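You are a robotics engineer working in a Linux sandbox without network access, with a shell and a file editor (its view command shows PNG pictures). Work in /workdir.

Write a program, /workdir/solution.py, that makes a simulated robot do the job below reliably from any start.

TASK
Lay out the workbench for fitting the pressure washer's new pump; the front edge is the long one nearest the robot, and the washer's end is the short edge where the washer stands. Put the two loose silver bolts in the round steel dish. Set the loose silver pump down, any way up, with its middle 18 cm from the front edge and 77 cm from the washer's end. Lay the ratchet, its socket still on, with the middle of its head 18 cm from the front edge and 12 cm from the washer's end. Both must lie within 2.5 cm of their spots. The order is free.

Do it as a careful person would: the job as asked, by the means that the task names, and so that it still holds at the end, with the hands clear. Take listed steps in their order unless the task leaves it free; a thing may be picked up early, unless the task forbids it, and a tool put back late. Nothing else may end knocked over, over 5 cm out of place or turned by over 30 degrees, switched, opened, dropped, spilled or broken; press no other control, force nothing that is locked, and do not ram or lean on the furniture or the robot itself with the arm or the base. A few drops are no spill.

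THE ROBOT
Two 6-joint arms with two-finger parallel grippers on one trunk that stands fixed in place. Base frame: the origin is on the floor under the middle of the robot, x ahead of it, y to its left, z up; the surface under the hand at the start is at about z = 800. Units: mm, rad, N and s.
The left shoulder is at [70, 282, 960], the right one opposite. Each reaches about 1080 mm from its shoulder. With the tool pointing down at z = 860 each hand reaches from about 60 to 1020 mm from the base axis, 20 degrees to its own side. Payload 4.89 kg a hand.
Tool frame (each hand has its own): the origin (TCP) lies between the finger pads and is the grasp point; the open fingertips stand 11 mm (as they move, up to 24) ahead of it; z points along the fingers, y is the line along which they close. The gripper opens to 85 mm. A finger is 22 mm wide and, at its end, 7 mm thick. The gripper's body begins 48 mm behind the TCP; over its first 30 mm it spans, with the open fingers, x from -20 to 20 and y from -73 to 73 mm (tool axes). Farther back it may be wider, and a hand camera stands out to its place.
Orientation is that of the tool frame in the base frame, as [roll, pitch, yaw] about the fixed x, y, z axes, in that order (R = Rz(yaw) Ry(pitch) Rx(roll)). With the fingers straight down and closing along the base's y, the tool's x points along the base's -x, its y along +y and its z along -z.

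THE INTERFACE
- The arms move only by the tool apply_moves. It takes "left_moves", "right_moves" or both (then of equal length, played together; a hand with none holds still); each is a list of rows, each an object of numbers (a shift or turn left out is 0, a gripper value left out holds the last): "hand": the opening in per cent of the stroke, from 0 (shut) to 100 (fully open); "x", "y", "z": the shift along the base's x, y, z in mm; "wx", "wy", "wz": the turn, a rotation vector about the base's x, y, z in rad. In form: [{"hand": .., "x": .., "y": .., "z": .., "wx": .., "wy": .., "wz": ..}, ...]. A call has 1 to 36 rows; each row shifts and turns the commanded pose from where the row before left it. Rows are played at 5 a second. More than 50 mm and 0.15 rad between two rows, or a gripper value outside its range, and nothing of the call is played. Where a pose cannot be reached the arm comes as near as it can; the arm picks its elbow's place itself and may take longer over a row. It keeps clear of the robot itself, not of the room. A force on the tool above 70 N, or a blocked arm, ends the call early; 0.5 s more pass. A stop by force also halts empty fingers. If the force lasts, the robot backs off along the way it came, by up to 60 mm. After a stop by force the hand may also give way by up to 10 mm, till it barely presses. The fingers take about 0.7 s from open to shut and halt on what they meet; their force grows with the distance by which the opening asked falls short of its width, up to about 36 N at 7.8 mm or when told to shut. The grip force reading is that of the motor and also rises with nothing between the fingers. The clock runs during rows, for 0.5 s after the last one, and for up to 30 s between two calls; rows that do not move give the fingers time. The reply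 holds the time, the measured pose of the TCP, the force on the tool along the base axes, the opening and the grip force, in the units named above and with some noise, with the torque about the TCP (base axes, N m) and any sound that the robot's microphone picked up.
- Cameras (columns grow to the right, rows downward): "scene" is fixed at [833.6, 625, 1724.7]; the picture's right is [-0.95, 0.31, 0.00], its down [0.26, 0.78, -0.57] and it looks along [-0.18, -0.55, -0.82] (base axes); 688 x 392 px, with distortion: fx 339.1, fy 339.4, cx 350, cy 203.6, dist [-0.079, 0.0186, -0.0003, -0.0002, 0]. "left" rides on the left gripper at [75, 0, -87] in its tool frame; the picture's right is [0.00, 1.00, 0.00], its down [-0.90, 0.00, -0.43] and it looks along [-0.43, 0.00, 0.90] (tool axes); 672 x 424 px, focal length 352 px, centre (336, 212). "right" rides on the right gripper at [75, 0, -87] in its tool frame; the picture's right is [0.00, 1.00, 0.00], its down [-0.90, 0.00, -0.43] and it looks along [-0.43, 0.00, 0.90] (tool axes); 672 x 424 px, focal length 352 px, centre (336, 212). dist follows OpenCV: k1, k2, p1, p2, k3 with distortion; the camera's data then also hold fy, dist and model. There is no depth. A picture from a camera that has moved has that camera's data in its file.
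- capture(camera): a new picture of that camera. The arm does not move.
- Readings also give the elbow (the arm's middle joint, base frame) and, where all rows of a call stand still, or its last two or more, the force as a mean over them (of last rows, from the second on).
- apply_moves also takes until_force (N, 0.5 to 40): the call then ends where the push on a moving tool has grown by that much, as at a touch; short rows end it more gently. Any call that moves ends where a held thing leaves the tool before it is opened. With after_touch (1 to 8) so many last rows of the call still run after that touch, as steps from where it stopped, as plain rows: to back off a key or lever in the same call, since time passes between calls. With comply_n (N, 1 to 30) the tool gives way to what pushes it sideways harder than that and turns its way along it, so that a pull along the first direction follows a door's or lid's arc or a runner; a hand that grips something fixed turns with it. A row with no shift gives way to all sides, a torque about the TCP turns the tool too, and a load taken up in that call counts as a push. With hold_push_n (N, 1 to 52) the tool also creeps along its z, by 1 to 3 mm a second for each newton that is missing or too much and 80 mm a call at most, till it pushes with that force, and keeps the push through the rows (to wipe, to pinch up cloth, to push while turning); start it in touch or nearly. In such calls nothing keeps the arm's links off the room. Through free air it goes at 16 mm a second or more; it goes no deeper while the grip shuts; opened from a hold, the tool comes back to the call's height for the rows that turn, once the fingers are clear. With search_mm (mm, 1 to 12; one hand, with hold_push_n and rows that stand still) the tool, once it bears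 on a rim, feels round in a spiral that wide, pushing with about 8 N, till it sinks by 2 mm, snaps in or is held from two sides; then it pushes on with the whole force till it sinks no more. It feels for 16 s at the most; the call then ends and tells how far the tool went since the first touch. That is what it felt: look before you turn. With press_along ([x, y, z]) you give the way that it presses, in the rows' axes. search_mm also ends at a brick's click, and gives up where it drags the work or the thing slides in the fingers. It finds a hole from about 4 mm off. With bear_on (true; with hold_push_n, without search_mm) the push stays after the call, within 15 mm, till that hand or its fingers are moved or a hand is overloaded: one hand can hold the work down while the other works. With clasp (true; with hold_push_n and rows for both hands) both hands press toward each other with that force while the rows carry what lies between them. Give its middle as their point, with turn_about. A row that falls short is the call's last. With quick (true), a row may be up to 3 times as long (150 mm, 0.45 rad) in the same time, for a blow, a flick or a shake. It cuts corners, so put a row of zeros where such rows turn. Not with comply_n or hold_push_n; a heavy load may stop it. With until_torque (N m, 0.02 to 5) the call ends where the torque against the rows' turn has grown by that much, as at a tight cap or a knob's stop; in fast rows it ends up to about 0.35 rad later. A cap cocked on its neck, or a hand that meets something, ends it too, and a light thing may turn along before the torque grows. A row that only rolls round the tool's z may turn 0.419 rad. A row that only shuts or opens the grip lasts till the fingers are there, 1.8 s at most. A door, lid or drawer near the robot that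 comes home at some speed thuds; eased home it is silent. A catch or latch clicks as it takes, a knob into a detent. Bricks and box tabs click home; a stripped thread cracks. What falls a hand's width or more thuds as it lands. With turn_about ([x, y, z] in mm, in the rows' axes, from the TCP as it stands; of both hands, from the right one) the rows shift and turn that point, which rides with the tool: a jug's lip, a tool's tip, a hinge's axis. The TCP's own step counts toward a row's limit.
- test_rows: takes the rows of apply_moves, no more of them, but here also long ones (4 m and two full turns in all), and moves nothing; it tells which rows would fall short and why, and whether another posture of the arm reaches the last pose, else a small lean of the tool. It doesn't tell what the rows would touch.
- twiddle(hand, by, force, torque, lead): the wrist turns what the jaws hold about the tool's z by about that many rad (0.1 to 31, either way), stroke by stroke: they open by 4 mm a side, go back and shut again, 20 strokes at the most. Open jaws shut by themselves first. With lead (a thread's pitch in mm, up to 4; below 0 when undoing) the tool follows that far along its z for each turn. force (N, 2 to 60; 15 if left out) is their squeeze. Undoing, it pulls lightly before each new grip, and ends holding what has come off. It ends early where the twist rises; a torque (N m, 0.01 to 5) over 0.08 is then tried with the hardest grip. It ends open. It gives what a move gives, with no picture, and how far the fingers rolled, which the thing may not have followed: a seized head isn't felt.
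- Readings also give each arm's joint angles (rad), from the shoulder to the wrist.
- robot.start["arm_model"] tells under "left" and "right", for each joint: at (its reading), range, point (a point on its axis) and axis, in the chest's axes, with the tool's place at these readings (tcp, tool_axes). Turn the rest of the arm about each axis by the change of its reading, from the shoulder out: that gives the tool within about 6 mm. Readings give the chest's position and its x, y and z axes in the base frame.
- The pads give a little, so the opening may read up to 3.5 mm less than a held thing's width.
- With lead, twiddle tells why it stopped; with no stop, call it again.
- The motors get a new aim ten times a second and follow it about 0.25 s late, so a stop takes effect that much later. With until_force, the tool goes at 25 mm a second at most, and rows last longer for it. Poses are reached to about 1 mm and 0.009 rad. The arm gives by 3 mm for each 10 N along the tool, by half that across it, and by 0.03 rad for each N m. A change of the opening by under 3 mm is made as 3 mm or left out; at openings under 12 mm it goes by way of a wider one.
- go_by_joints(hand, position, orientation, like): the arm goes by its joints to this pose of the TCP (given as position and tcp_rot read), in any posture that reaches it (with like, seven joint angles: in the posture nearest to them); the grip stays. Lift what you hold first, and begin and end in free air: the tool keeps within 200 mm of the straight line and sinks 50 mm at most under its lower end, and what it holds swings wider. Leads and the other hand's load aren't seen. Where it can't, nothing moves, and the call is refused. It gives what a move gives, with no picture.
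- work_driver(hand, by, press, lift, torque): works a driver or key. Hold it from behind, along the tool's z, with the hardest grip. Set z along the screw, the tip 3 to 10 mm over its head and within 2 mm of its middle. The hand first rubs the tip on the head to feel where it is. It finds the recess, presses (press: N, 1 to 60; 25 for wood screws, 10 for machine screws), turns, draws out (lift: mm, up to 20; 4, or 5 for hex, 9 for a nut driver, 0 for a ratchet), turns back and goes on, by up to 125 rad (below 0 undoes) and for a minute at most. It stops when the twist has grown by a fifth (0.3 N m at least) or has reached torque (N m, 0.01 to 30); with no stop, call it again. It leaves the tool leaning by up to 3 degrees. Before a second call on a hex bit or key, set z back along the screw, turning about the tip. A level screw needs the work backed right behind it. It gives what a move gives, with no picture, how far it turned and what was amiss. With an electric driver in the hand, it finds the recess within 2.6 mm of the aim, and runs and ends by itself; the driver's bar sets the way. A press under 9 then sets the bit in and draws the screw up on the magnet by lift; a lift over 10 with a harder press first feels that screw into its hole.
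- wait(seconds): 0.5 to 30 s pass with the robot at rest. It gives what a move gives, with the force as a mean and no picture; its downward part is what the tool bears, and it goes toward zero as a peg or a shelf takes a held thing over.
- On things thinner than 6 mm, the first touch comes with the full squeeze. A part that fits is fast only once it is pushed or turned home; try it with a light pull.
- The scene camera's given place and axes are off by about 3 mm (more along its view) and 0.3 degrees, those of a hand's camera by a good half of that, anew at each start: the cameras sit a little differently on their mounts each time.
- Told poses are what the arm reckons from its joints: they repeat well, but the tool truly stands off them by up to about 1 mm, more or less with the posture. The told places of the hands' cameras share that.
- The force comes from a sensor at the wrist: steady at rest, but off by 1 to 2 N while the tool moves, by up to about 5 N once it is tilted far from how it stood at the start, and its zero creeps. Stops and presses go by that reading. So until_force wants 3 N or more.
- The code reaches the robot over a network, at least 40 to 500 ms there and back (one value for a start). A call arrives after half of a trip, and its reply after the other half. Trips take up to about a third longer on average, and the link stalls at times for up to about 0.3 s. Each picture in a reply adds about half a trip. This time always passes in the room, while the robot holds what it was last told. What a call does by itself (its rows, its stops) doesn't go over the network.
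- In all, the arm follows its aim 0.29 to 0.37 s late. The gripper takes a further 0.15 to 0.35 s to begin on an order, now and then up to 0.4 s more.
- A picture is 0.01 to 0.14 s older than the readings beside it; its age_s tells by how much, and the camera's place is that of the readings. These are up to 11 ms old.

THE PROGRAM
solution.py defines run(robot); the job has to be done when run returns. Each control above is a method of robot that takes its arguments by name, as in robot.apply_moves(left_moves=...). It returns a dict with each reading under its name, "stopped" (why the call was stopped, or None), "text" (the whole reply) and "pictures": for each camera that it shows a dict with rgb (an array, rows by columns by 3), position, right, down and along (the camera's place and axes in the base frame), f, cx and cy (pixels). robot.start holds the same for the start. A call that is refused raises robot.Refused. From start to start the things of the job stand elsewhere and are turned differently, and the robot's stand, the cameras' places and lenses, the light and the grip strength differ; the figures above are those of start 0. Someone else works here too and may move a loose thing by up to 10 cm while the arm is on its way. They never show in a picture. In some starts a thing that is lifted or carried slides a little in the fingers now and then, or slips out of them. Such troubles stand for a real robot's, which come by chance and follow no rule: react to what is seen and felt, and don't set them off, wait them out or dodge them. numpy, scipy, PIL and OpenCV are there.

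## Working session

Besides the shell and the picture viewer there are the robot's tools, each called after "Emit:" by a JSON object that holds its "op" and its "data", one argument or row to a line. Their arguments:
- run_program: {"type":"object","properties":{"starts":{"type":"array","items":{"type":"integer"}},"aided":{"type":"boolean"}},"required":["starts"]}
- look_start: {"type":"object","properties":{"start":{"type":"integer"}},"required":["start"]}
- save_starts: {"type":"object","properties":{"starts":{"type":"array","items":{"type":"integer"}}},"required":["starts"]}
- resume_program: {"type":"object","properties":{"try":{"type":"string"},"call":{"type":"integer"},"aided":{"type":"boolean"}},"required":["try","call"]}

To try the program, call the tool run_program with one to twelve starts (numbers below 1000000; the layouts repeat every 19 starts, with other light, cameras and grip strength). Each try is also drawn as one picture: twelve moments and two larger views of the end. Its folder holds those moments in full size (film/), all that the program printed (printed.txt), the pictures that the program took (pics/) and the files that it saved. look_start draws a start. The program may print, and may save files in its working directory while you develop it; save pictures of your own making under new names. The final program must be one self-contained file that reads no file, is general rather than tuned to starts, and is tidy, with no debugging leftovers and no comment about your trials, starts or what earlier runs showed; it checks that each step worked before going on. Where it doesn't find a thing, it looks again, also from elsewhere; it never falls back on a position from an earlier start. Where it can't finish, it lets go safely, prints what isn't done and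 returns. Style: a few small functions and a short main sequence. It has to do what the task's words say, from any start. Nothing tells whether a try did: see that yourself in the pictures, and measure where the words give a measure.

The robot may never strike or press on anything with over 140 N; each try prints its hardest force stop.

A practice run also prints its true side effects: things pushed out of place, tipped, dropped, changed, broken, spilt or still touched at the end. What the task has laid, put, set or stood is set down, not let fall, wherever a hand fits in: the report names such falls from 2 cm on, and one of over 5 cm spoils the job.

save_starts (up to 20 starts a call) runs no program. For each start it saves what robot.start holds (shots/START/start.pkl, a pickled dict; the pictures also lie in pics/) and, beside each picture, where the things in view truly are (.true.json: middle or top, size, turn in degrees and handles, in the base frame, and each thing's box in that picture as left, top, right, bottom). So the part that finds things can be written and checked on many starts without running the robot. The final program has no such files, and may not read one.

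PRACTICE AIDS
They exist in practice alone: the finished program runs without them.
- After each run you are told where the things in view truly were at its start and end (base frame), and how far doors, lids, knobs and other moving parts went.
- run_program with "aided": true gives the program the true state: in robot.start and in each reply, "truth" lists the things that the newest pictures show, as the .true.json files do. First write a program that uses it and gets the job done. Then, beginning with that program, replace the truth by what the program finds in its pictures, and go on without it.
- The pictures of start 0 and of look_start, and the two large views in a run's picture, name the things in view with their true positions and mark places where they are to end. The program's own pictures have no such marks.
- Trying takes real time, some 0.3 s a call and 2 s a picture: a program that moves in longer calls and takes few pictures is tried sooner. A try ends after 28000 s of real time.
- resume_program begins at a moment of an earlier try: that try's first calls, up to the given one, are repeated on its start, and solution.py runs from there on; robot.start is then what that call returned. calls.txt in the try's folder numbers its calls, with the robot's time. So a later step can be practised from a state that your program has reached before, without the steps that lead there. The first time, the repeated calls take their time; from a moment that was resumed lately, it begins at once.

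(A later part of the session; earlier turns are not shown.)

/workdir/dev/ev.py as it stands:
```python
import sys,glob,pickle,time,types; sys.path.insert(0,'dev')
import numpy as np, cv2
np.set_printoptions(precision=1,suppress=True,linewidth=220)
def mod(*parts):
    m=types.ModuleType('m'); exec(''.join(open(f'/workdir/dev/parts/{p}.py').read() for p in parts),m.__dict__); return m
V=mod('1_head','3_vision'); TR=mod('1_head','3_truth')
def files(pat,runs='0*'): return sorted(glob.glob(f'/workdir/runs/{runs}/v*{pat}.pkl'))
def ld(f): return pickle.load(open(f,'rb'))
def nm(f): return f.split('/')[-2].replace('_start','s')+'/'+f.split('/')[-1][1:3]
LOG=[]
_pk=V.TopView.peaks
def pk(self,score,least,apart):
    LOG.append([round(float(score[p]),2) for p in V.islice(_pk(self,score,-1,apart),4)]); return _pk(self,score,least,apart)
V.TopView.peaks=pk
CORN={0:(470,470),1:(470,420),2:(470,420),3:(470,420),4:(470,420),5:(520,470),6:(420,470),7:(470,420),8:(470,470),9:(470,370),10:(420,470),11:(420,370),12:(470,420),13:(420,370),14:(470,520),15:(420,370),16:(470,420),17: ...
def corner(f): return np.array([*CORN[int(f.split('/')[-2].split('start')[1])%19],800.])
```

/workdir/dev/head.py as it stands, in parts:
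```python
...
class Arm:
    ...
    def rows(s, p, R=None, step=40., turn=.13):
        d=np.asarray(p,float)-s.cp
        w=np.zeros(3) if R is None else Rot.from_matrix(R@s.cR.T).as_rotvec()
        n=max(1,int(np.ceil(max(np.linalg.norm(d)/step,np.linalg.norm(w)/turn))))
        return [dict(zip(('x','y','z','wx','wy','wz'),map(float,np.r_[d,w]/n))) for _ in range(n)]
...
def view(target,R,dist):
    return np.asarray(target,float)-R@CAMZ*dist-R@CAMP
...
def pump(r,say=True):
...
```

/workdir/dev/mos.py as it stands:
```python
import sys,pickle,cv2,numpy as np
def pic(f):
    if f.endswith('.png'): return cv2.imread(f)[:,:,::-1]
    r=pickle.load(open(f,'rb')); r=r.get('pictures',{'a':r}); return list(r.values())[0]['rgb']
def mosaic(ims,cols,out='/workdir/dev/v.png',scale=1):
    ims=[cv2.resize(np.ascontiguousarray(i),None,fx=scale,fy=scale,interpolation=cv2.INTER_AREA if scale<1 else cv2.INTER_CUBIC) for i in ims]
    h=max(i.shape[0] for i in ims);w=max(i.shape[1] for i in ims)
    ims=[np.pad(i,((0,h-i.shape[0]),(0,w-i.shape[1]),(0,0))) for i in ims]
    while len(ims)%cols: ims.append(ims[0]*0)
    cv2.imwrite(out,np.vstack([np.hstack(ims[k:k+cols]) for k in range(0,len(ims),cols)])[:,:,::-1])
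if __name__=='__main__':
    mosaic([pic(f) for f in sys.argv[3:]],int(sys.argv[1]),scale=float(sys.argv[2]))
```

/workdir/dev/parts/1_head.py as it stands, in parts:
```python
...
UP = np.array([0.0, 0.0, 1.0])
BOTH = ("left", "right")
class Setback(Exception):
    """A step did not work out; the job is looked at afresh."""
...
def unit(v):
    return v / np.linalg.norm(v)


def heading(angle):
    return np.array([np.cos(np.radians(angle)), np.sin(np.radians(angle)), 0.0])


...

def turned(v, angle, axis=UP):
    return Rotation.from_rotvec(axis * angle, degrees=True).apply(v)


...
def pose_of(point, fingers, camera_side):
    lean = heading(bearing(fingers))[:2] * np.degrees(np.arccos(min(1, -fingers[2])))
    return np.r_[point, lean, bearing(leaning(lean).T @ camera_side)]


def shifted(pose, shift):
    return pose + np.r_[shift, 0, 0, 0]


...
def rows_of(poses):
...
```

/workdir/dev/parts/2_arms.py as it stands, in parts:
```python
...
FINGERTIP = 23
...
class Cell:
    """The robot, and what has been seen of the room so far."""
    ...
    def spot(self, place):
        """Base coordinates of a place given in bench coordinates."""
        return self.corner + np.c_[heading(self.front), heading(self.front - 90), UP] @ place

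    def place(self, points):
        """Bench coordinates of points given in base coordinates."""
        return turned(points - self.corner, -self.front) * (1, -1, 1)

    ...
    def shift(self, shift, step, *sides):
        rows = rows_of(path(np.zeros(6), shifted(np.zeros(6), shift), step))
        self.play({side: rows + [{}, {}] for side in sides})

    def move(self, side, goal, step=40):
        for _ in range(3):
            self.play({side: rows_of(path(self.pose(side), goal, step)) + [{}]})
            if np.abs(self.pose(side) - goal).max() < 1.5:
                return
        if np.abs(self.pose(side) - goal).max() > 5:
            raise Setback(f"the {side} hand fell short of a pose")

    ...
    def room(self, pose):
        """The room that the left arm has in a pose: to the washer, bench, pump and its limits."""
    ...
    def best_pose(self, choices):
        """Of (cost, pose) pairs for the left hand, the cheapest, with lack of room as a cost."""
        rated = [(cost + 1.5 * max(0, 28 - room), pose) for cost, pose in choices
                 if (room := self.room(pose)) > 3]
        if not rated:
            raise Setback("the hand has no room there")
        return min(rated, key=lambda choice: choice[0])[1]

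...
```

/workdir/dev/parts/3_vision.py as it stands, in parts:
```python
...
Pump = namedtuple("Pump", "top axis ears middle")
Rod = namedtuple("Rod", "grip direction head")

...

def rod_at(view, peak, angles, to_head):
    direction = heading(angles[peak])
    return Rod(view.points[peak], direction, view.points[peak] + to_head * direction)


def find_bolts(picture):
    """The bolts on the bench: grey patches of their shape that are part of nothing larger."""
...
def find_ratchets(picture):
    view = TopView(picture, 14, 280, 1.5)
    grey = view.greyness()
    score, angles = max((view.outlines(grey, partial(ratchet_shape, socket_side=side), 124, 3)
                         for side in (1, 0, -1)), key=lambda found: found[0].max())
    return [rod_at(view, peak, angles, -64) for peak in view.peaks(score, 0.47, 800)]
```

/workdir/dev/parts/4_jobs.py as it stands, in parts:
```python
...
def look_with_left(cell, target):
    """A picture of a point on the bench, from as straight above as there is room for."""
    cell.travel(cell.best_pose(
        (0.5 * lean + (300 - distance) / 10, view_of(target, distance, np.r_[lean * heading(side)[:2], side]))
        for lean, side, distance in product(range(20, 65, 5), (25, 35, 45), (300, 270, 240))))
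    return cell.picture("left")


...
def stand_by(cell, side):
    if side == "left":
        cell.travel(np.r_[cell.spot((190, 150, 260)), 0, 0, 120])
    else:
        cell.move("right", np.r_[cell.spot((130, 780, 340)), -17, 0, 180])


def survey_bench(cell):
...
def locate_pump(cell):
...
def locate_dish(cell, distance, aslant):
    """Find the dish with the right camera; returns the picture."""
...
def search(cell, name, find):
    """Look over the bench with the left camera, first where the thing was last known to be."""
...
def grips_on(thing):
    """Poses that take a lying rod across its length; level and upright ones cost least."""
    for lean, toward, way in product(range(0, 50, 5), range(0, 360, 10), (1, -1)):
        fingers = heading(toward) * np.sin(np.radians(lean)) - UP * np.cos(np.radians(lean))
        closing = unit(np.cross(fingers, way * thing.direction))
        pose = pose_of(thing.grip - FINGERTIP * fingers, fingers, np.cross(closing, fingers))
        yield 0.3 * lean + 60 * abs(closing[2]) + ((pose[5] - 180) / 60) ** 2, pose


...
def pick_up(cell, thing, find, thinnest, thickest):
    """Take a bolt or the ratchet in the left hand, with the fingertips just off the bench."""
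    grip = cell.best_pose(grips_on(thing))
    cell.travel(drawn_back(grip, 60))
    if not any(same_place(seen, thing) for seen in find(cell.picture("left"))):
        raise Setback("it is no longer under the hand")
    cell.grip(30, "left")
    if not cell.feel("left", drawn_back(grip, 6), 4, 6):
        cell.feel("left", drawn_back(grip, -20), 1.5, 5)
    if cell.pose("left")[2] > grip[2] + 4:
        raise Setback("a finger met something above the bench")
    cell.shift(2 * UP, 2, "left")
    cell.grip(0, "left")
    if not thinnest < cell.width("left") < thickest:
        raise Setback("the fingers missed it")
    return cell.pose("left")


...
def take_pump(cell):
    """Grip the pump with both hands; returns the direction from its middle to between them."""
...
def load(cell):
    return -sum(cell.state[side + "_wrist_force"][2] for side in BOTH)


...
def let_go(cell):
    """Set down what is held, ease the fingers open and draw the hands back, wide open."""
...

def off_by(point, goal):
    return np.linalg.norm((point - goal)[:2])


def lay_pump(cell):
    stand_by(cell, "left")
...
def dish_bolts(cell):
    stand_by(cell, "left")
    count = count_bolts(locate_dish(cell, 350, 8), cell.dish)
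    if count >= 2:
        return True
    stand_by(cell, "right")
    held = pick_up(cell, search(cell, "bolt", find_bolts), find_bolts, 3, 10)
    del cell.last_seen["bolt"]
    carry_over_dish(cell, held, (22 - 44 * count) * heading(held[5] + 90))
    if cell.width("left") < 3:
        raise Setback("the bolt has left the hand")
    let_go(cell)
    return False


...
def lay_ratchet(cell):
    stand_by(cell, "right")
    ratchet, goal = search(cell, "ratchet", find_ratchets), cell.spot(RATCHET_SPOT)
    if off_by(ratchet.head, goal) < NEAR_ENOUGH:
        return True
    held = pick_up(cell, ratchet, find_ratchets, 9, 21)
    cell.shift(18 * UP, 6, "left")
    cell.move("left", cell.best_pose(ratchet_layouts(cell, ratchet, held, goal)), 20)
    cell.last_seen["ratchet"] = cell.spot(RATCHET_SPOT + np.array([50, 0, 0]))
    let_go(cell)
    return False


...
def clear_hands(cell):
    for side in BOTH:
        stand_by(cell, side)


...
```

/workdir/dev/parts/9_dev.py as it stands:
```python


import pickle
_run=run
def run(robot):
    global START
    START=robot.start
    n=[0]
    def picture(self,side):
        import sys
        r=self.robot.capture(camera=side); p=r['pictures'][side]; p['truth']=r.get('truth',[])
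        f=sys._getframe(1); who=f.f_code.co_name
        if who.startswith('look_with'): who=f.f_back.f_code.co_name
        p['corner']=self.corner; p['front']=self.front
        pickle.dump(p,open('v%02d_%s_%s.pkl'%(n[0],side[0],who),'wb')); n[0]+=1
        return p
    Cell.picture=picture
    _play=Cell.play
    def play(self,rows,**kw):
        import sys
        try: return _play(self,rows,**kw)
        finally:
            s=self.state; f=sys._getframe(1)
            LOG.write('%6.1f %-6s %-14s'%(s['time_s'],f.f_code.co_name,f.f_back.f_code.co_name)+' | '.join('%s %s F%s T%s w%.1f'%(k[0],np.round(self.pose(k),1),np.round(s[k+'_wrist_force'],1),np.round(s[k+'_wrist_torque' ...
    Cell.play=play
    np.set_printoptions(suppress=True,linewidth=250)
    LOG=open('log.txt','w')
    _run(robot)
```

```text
truly, at the end (base frame, mm): pump bolt middle [635.0, 129.0, 820.0], turned -136.0 degrees; steel parts dish middle [615.0, 124.0, 821.0], turned 89.0 degrees; pump bolt middle [600.0, 103.0, 820.0], turned 33.0 degrees; new pump middle [647.0, -299.0, 869.0], turned -85.0 degrees; workbench top [883.0, -273.0, 800.0], turned -90.0 degrees; ratchet middle [712.0, 390.0, 813.0], turned -154.0 degrees; new pump drive sleeve middle [651.0, -290.0, 921.0], turned to 35.0 degrees (shut 0.0, open 360.0); ratchet reverse lever middle [664.0, 351.0, 817.0], turned to -25.0 degrees (shut -25.0, open 25.0); socket middle [632.0, 371.0, 817.0], turned -154.0 degrees; hose coupler middle [943.0, 296.0, 1169.0], turned -135.0 degrees; new pump inlet nut middle [560.0, -338.0, 819.0], turned to 23.8 degrees (shut 0.0, open 360.0); right washer wheel middle [885.0, 37.0, 953.0], turned to 0.0 degrees (shut 0.0, open 360.0); extension bar middle [752.0, -500.0, 807.0], turned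 2.0 degrees; fuel tank middle [1020.0, 178.0, 1192.0], slid to -0.0 (shut 0.0, open 0.0); spanner middle [600.0, -550.0, 804.0], turned -90.0 degrees; old pump inlet nut middle [1016.0, 203.0, 876.0], turned to -0.0 degrees (shut 0.0, open 360.0)
truly, parts that move: new pump drive sleeve turns from 0 (shut) to 360 (open) degrees: 35 at the start, 35 to 35 on the way, 35 at the end; new pump inlet nut turns from 0 (shut) to 360 (open) degrees: 16.7 at the start, 16.7 to 23.8 on the way, 23.8 at the end; new pump soap barb slides from 0 (shut) to 0 (open) mm: 0 at the start, 0 to 0 on the way, 0 at the end; right washer wheel turns from 0 (shut) to 360 (open) degrees: 0 at the start, 0 to 0 on the way, 0 at the end; fuel tank slides from 0 (shut) to 0 (open) mm: -0 at the start, -0 to -0 on the way, -0 at the end; old pump inlet nut turns from 0 (shut) to 360 (open) degrees: -0 at the start, -0 to -0 on the way, -0 at the end; left engine lug slides from 0 (shut) to 0 (open) mm: 0 at the start, 0 to 0 on the way, 0 at the end; left washer wheel turns from 0 (shut) to 360 (open) degrees: 0 at the start, 0 to 0 on the way, 0 at the end
The workbench is laid out.

start 999989: the program ran to its end; ended at 351 s after 118 calls; force stops 0; side effects: none; picture: runs/014_start999989/film.png
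truly, at the start (base frame, mm): pump bolt middle [845.0, 337.0, 806.0], turned -138.0 degrees; steel parts dish middle [615.0, 124.0, 821.0], turned 89.0 degrees; pump bolt middle [932.0, 367.0, 806.0], turned 30.0 degrees; new pump middle [560.0, -65.0, 868.0], turned -83.0 degrees; workbench top [882.0, -274.0, 800.0], turned -90.0 degrees; ratchet middle [990.0, 324.0, 813.0], turned -126.0 degrees; new pump drive sleeve middle [569.0, -52.0, 919.0], turned to 35.0 degrees (shut 0.0, open 360.0); new pump inlet nut middle [468.0, -108.0, 832.0], turned to 16.7 degrees (shut 0.0, open 360.0); new pump soap barb middle [525.0, 11.0, 852.0], slid to 0.0 (shut 0.0, open 0.0); socket middle [865.0, -270.0, 813.0], turned -115.0 degrees; socket middle [869.0, -306.0, 813.0], turned -95.0 degrees; right washer wheel middle [885.0, 36.0, 953.0], turned to 0.0 degrees (shut 0.0, open 360.0); socket middle [865.0, -342.0, 813.0], turned -75.0 degrees
truly, at the end (base frame, mm): pump bolt middle [639.0, 124.0, 820.0], turned -136.0 degrees; steel parts dish middle [615.0, 124.0, 821.0], turned 89.0 degrees; pump bolt middle [604.0, 97.0, 820.0], turned 33.0 degrees; new pump middle [646.0, -303.0, 869.0], turned -86.0 degrees; workbench top [882.0, -274.0, 800.0], turned -90.0 degrees; ratchet middle [711.0, 387.0, 813.0], turned -154.0 degrees; new pump drive sleeve middle [649.0, -294.0, 922.0], turned to 35.0 degrees (shut 0.0, open 360.0); ratchet reverse lever middle [663.0, 347.0, 817.0], turned to -25.0 degrees (shut -25.0, open 25.0); socket middle [631.0, 367.0, 817.0], turned -154.0 degrees; hose coupler middle [943.0, 296.0, 1169.0], turned -135.0 degrees; new pump inlet nut middle [558.0, -340.0, 818.0], turned to 31.8 degrees (shut 0.0, open 360.0); right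 washer wheel middle [885.0, 36.0, 953.0], turned to 0.0 degrees (shut 0.0, open 360.0); extension bar middle [752.0, -500.0, 807.0], turned 2.0 degrees; fuel tank middle [1020.0, 178.0, 1192.0], slid to -0.0 (shut 0.0, open 0.0); spanner middle [600.0, -550.0, 804.0], turned -90.0 degrees; old pump inlet nut middle [1016.0, 203.0, 876.0], turned to -0.0 degrees (shut 0.0, open 360.0)
truly, parts that move: new pump drive sleeve turns from 0 (shut) to 360 (open) degrees: 35 at the start, 35 to 35 on the way, 35 at the end; new pump inlet nut turns from 0 (shut) to 360 (open) degrees: 16.7 at the start, 16.7 to 31.8 on the way, 31.8 at the end; new pump soap barb slides from 0 (shut) to 0 (open) mm: 0 at the start, 0 to 0 on the way, 0 at the end; right washer wheel turns from 0 (shut) to 360 (open) degrees: 0 at the start, 0 to 0 on the way, 0 at the end; fuel tank slides from 0 (shut) to 0 (open) mm: -0 at the start, -0 to -0 on the way, -0 at the end; old pump inlet nut turns from 0 (shut) to 360 (open) degrees: -0 at the start, -0 to -0 on the way, -0 at the end; ratchet reverse lever turns from -25 (shut) to 25 (open) degrees: -25 at the start, -25 to -25 on the way, -25 at the end; left washer wheel turns from 0 (shut) to 360 (open) degrees: 0 at the start, 0 to 0 on the way, 0 at the end
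The workbench is laid out.
```

```bash
cd /workdir; cat > dev/j.py <<'E'
from ev import *
M=mod('1_head','2_arms','3_vision','4_jobs')
class R: start={}
import itertools
for cor in ((470,420),(520,470),(420,370)):
    c=M.Cell(R); c.corner=np.array([*cor,800.]); c.front=0
    print('corner',cor)
    for name,pos,ang,z in (('boltA',(462,103),30,6),('boltB',(375,132),42,6),('ratchet',(515,163),54,14)):
        out=[]
        for r,a in [(0,0)]+[(r,a) for r in (50,100) for a in range(0,360,45)]:
            g=c.spot((*pos,z))+r*M.heading(a)
            th=M.Rod(g,M.heading(ang),g)
            try: p=c.best_pose(M.grips_on(th)); out.append('%3d/%2d'%(c.room(p),np.linalg.norm(p[3:5])))
            except M.Setback: out.append('  --  ')
        print('%8s'%name,out[0],'|',*out[1:9],'|',*out[9:])
E
time python3 dev/j.py; python3 dev/mos.py 2 1 runs/014_start5002/v06*.pkl runs/014_start5002/v16*.pkl runs/014_start5002/v07*.pkl runs/014_start5002/v17*.pkl
```

```text
corner (470, 420)
   boltA  36/25 |  36/35  27/ 4  30/ 4  31/ 4  27/10  27/14  34/25  40/29 |  25/40  31/10  65/ 0  74/ 0  46/ 0  31/10  28/19  26/35
   boltB  33/ 4 |  31/19  30/ 4  51/ 0  67/ 0  66/ 0  39/ 0  28/ 4  31/14 |  25/25  31/ 4  86/ 0  89/ 0  89/ 0  39/ 0  25/14  31/19
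 ratchet  30/25 |  27/35  43/25  26/14  42/19  35/25  29/29  27/35  15/40 |  10/45  30/25  29/10  30/10  31/29  25/35   --     --  
corner (520, 470)
   boltA  36/25 |  36/35  33/29  28/ 4  31/ 4  27/10  27/14  34/25  40/29 |  25/40  29/29  28/ 4  74/ 0  46/ 0  31/10  28/19  26/35
   boltB  33/ 4 |  31/19  30/ 4  51/ 0  67/ 0  66/ 0  39/ 0  28/ 4  31/14 |  25/25  30/ 4  86/ 0  89/ 0  89/ 0  39/ 0  25/14  31/19
 ratchet  27/29 |  26/35  36/40  36/35  30/29  38/25  27/25  27/35  12/35 |   --    35/40  28/40  27/25  33/14  27/25   --     --  
corner (420, 370)
   boltA  36/25 |  36/35  27/ 4  30/ 4  31/ 4  27/10  27/14  34/25  40/29 |  25/40  31/10  65/ 0  74/ 0  46/ 0  31/10  28/19  26/35
   boltB  33/ 4 |  31/19  30/ 4  51/ 0  67/ 0  66/ 0  39/ 0  28/ 4  31/14 |  25/25  31/ 4  86/ 0  89/ 0  89/ 0  39/ 0  31/40  31/19
 ratchet  34/25 |  27/35  26/19  26/14  32/19  28/25  31/29  27/35  15/40 |   5/29  30/25  29/10  29/14  29/29  31/40   --     --  
real	0m23.429s
user	0m22.205s
sys	0m0.199s
```

View /workdir/dev/v.png

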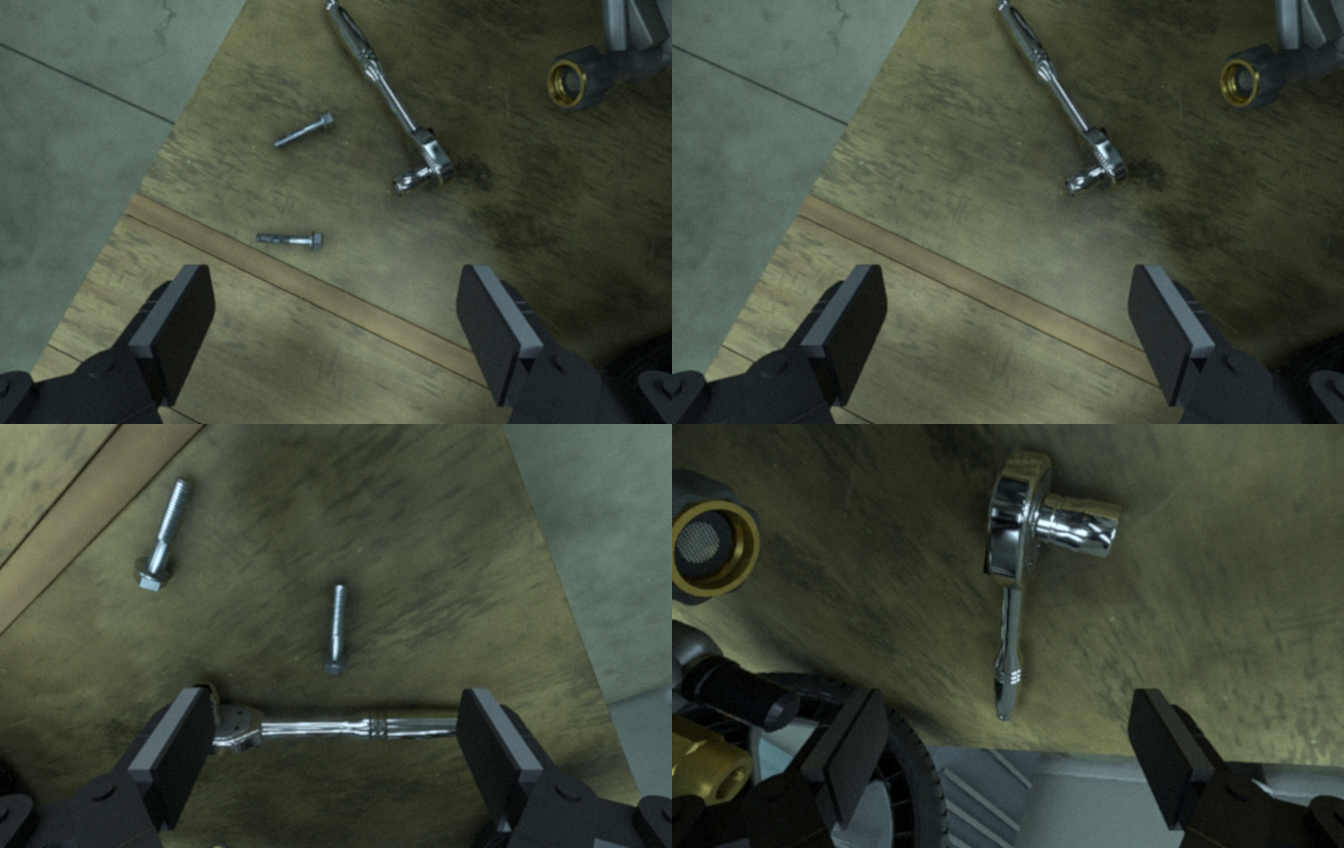

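```bash
cd /workdir; python3 - <<'E'
p='dev/parts/3_vision.py'; s=open(p).read()
s=s.replace('Rod = namedtuple("Rod", "grip direction head")','Rod = namedtuple("Rod", "grip direction head spare_grips")')
s=s.replace('''def rod_at(view, peak, angles, to_head):
    direction = heading(angles[peak])
    return Rod(view.points[peak], direction, view.points[peak] + to_head * direction)
''','''def rod_at(view, peak, angles, to_head, *to_spare_grips):
    grip, direction = view.points[peak], heading(angles[peak])
    return Rod(grip, direction, grip + to_head * direction, [grip + way * direction for way in to_spare_grips])
''')
s=s.replace('rod_at(view, peak, angles, -64)','rod_at(view, peak, angles, -64, 85)')
open(p,'w').write(s)
p='dev/parts/4_jobs.py'; s=open(p).read()
s=s.replace('''    """Poses that take a lying rod across its length; level and upright ones cost least."""
    for lean, toward, way in product(range(0, 50, 5), range(0, 360, 10), (1, -1)):
        fingers = heading(toward) * np.sin(np.radians(lean)) - UP * np.cos(np.radians(lean))
        closing = unit(np.cross(fingers, way * thing.direction))
        pose = pose_of(thing.grip - FINGERTIP * fingers, fingers, np.cross(closing, fingers))
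        yield 0.3 * lean + 60 * abs(closing[2]) + ((pose[5] - 180) / 60) ** 2, pose
''','''    """Poses that take a lying rod across its length; balanced, level and upright ones cost least."""
    points = [thing.grip, *thing.spare_grips]
    for point, lean, toward, way in product(points, range(0, 50, 5), range(0, 360, 10), (1, -1)):
        fingers = heading(toward) * np.sin(np.radians(lean)) - UP * np.cos(np.radians(lean))
        closing = unit(np.cross(fingers, way * thing.direction))
        pose = pose_of(point - FINGERTIP * fingers, fingers, np.cross(closing, fingers))
        awkward = 0.3 * lean + 60 * abs(closing[2]) + ((pose[5] - 180) / 60) ** 2
        yield awkward + 0.4 * off_by(point, thing.grip), pose
''')
s=s.replace('cell.grip(30, "left")','cell.grip(thickest + 18, "left")').replace('find_ratchets, 9, 21)','find_ratchets, 9, 22)').replace('find_bolts, 3, 10)','find_bolts, 3, 11)')
s=s.replace('''def off_by(point, goal):
    return np.linalg.norm((point - goal)[:2])


''','')
open(p,'w').write(s)
p='dev/parts/1_head.py'; s=open(p).read()
s=s.replace('''def turned(''','''def off_by(point, goal):
    return np.linalg.norm((point - goal)[:2])


def turned(''')
open(p,'w').write(s)
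E
sed -i 's/th=M.Rod(g,M.heading(ang),g)/th=M.Rod(g,M.heading(ang),g,[g+85*M.heading(ang)] if z==14 else [])/; s/out.append(.%3d\/%2d.%(c.room(p),np.linalg.norm(p\[3:5\])))/out.append("%3d\/%2d%s"%(c.room(p),np.linalg.norm(p[3:5]),"*" if M.off_by(p,g)>45 else " "))/' dev/j.py; python3 dev/j.py | grep -v bolt
python3 - <<'E'
import pickle,glob,numpy as np
for k in range(19):
    s=pickle.load(open(f'/workdir/shots/{k}/start.pkl','rb')); print(k,np.round(s['left_position']),np.round(s['right_position']),end='\n')
E
head -3 runs/014_start5002/calls.txt; head -2 runs/014_start5002/log.txt
```

```text
corner (470, 420)
0 [ 532.  320. 1119.] [ 525. -196. 1120.]
1 [ 525.  197. 1118.] [ 574. -269. 1126.]
2 [ 576.  280. 1091.] [ 536. -163. 1056.]
3 [ 603.  321. 1059.] [ 530. -182. 1157.]
4 [ 524.  197. 1096.] [ 504. -246. 1074.]
5 [ 684.  333. 1068.] [ 572. -203. 1126.]
6 [ 571.  370. 1083.] [ 546. -126. 1128.]
7 [ 505.  244. 1113.] [ 610. -238. 1088.]
8 [ 621.  282. 1074.] [ 622. -262. 1107.]
9 [ 521.  207. 1125.] [ 555. -351. 1112.]
10 [ 686.  388. 1065.] [ 538. -154. 1133.]
11 [ 609.  234. 1098.] [ 535. -332. 1155.]
12 [ 653.  313. 1053.] [ 522. -204. 1090.]
13 [ 543.  138. 1058.] [ 488. -276. 1121.]
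14 [ 508.  317. 1086.] [ 569. -192. 1080.]
15 [ 538.  156. 1074.] [ 673. -316. 1081.]
16 [ 512.  229. 1139.] [ 520. -209. 1155.]
17 [ 661.  239. 1078.] [ 604. -408. 1159.]
18 [ 502.  250. 1097.] [ 510. -233. 1113.]
1 2.1 s apply_moves
2 4.3 s apply_moves
3 4.4 s capture
   2.1 move   survey_bench  l [ 610.2  329.5 1125.1  -22.     0.1  180.1] F[-0.8  0.7  0.1] T[-0.05 -0.08  0.05] w85.1 
   4.3 move   survey_bench  r [ 610.  -219.8 1125.   -22.     0.   179.9] F[-1.3 -1.1 -0.1] T[ 0.18 -0.12 -0.05] w85.1 Traceback (most recent call last):
  File "/workdir/dev/j.py", line 13, in <module>
    try: p=c.best_pose(M.grips_on(th)); out.append("%3d/%2d%s"%(c.room(p),np.linalg.norm(p[3:5]),"*" if M.off_by(p,g)>45 else " "))
                                                                                                        ~~~~~~~~^^^^^
  File "<string>", line 49, in off_by
ValueError: operands could not be broadcast together with shapes (6,) (3,) 
```

```bash
cd /workdir; sed -i 's/M.off_by(p,g)/M.off_by(p[:3],g)/' dev/j.py; python3 dev/j.py | grep -v bolt
cat > dev/parts/8_faults.py <<'E'


LAY=np.array([(532,320,1119),(525,197,1118),(576,280,1091),(603,321,1059),(524,197,1096),(684,333,1068),(571,370,1083),(505,244,1113),(621,282,1074),(521,207,1125),(686,388,1065),(609,234,1098),(653,313,1053),(543,138,1058),(508,317,1086),(538,156,1074),(512,229,1139),(661,239,1078),(502,250,1097)])
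# drop: (function, n-th long call within it while holding, fraction, hands)
SCEN={
0:dict(drop=[('carry_over_dish',2,.5,'left'),('lay_ratchet',2,.5,'left')]),
1:dict(drop=[('carry_over_dish',8,.42,'left')]),
2:dict(drop=[('lay_pump',2,.5,'left')]),
3:dict(drop=[('lay_pump',2,.5,'right')],fake=True),
4:dict(drop=[('lay_pump',2,.5,'left right'),('carry_over_dish',4,.97,'left')]),
7:dict(drop=[('carry_over_dish',4,.55,'left')]),
8:dict(ratchet=(45,-45,0)),
9:dict(bolts=[(20,-60,40),(-90,40,-50)]),
12:dict(pump=(95,0,20),dish=(0,100)),
}
_run0=run
def run(robot):
    import sys
    k=int(np.linalg.norm(LAY-robot.start['left_position'],axis=1).argmin()); sc=SCEN.get(k,{}); print('layout',k,sc)
    cnt={}; _p=Cell.play; armed=[False]
    def play(self,rows,**kw):
        f=sys._getframe(1)
        while f.f_code.co_name in('move','shift','feel','grip','play'): f=f.f_back
        who=f.f_code.co_name
        if armed[0] and self.openings['left']==0 and 'left' in rows and 'hand' not in rows['left'][0] and len(rows['left'])>4:
            cnt[who]=cnt.get(who,0)+1
            for fn,n,fr,hands in sc.get('drop',[]):
                if fn==who and n==cnt[who]:
                    m=int(len(rows['left'])*fr); r={s:[dict(x) for x in v[:m]] for s,v in rows.items()}
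                    for s in r: r[s].append({'hand':80 if who=='lay_pump' else 35} if s in hands else {}); r[s]+=[{},{}]
                    _p(self,r)
                    if who!='lay_pump': _p(self,{'left':[{'hand':0},{},{}]})
                    raise Setback('INJECTED drop at %s'%np.round(self.place(self.pose('left')[:3])))
        return _p(self,rows,**kw)
    Cell.play=play
    c=Cell(robot); g=globals()
    if any(x in sc for x in('ratchet','bolts','pump','dish')):
        survey_bench(c); stand_by(c,'right')
        def relay(thing,find,lo,hi,d):
            held=pick_up(c,thing,find,lo,hi); c.shift(18*UP,6,'left')
            to=np.r_[held[:3]+(d[0],d[1],18),turned(np.r_[held[3:5],0],d[2])[:2],held[5]+d[2]]
            print('relay room',c.room(to)); c.move('left',to,15); let_go(c)
        if 'bolts' in sc:
            bs=sorted(find_bolts(look_with_left(c,c.spot((450,140,0)))),key=lambda b:-b.grip[0])
            for b,d in zip(bs,sc['bolts']): relay(b,find_bolts,3,11,d)
        if 'ratchet' in sc: relay(search(c,'ratchet',find_ratchets),find_ratchets,9,22,sc['ratchet'])
        if 'pump' in sc:
            stand_by(c,'left'); locate_pump(c); take_pump(c); c.shift(18*UP,3,*BOTH); d=sc['pump']
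            c.shift(np.array([d[0],d[1],0.]),12,*BOTH)
            mid=c.pump.middle+(d[0],d[1],0); rr={}
            for s in BOTH:
                p=c.pose(s); rr[s]=rows_of([np.r_[mid+turned(p[:3]-mid,t),turned(np.r_[p[3:5],0],t)[:2],p[5]+t] for t in np.linspace(0,d[2],15)])
            c.play(rr); let_go(c); c.pump=c.pump._replace(middle=mid)
        if 'dish' in sc:
            stand_by(c,'left'); locate_dish(c,350,8); stand_by(c,'right'); d=np.array([*sc['dish'],0.])
            p=np.r_[c.dish+unit(d)*68+(0,0,45),0,0,180]; c.grip(40,'left'); c.move('left',shifted(p,70*UP)); c.move('left',p,10); c.grip(0,'left')
            c.shift(d,6,'left'); c.grip(40,'left'); c.shift(80*UP,20,'left'); c.grip(85,'left')
        clear_hands(c); robot.start=c.state
    if sc.get('fake'):
        def once(name,f,cond=lambda:True):
            real=g[name]; n=[0]
            def w(p):
                r=real(p); n[0]+=1
                return f(r) if n[0]==1 else r
            g[name]=w
        o=np.array([40.,50,0])
        once('find_pump',lambda p:p._replace(top=p.top-o,middle=p.middle-o))
        once('find_bolts',lambda bs:[b._replace(grip=b.grip-o) for b in bs])
        once('find_ratchets',lambda bs:[b._replace(grip=b.grip-o*(1,-1,0)) for b in bs])
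    armed[0]=True
    _run0(robot)
E
cat > dev/build.sh <<'E'
#!/bin/sh
cd /workdir/dev/parts; cat 1_head.py 2_arms.py 3_vision.py 4_jobs.py > /workdir/solution.py
[ "$1" = faults ] && cat 8_faults.py >> /workdir/solution.py
[ "$1" = final ] || cat 9_dev.py >> /workdir/solution.py
cd /workdir; python3 -B -c "import solution"
E
python3 - <<'E'
p='/workdir/dev/parts/9_dev.py'; s=open(p).read()
s=s.replace("s=self.state; f=sys._getframe(1)\n","s=self.state; f=sys._getframe(1)\n            if f.f_code.co_name=='play': f=f.f_back\n")
open(p,'w').write(s)
E
dev/build.sh faults
```

```text
corner (470, 420)
 ratchet  30/25  |  27/35   43/25   26/14   42/19   35/25   29/29   27/35   15/40  |  10/45   30/25   29/10   30/10   31/29   25/35    9/40*   --  
corner (520, 470)
 ratchet  27/29  |  26/35   36/40   36/35   30/29   38/25   27/25   27/35   12/35  |   --    35/40   28/40   27/25   33/14   27/25    9/40*   --  
corner (420, 370)
 ratchet  34/25  |  27/35   26/19   26/14   32/19   28/25   31/29   27/35   15/40  |   5/29   30/25   29/10   29/14   29/29   31/40    9/40*  11/40*
```

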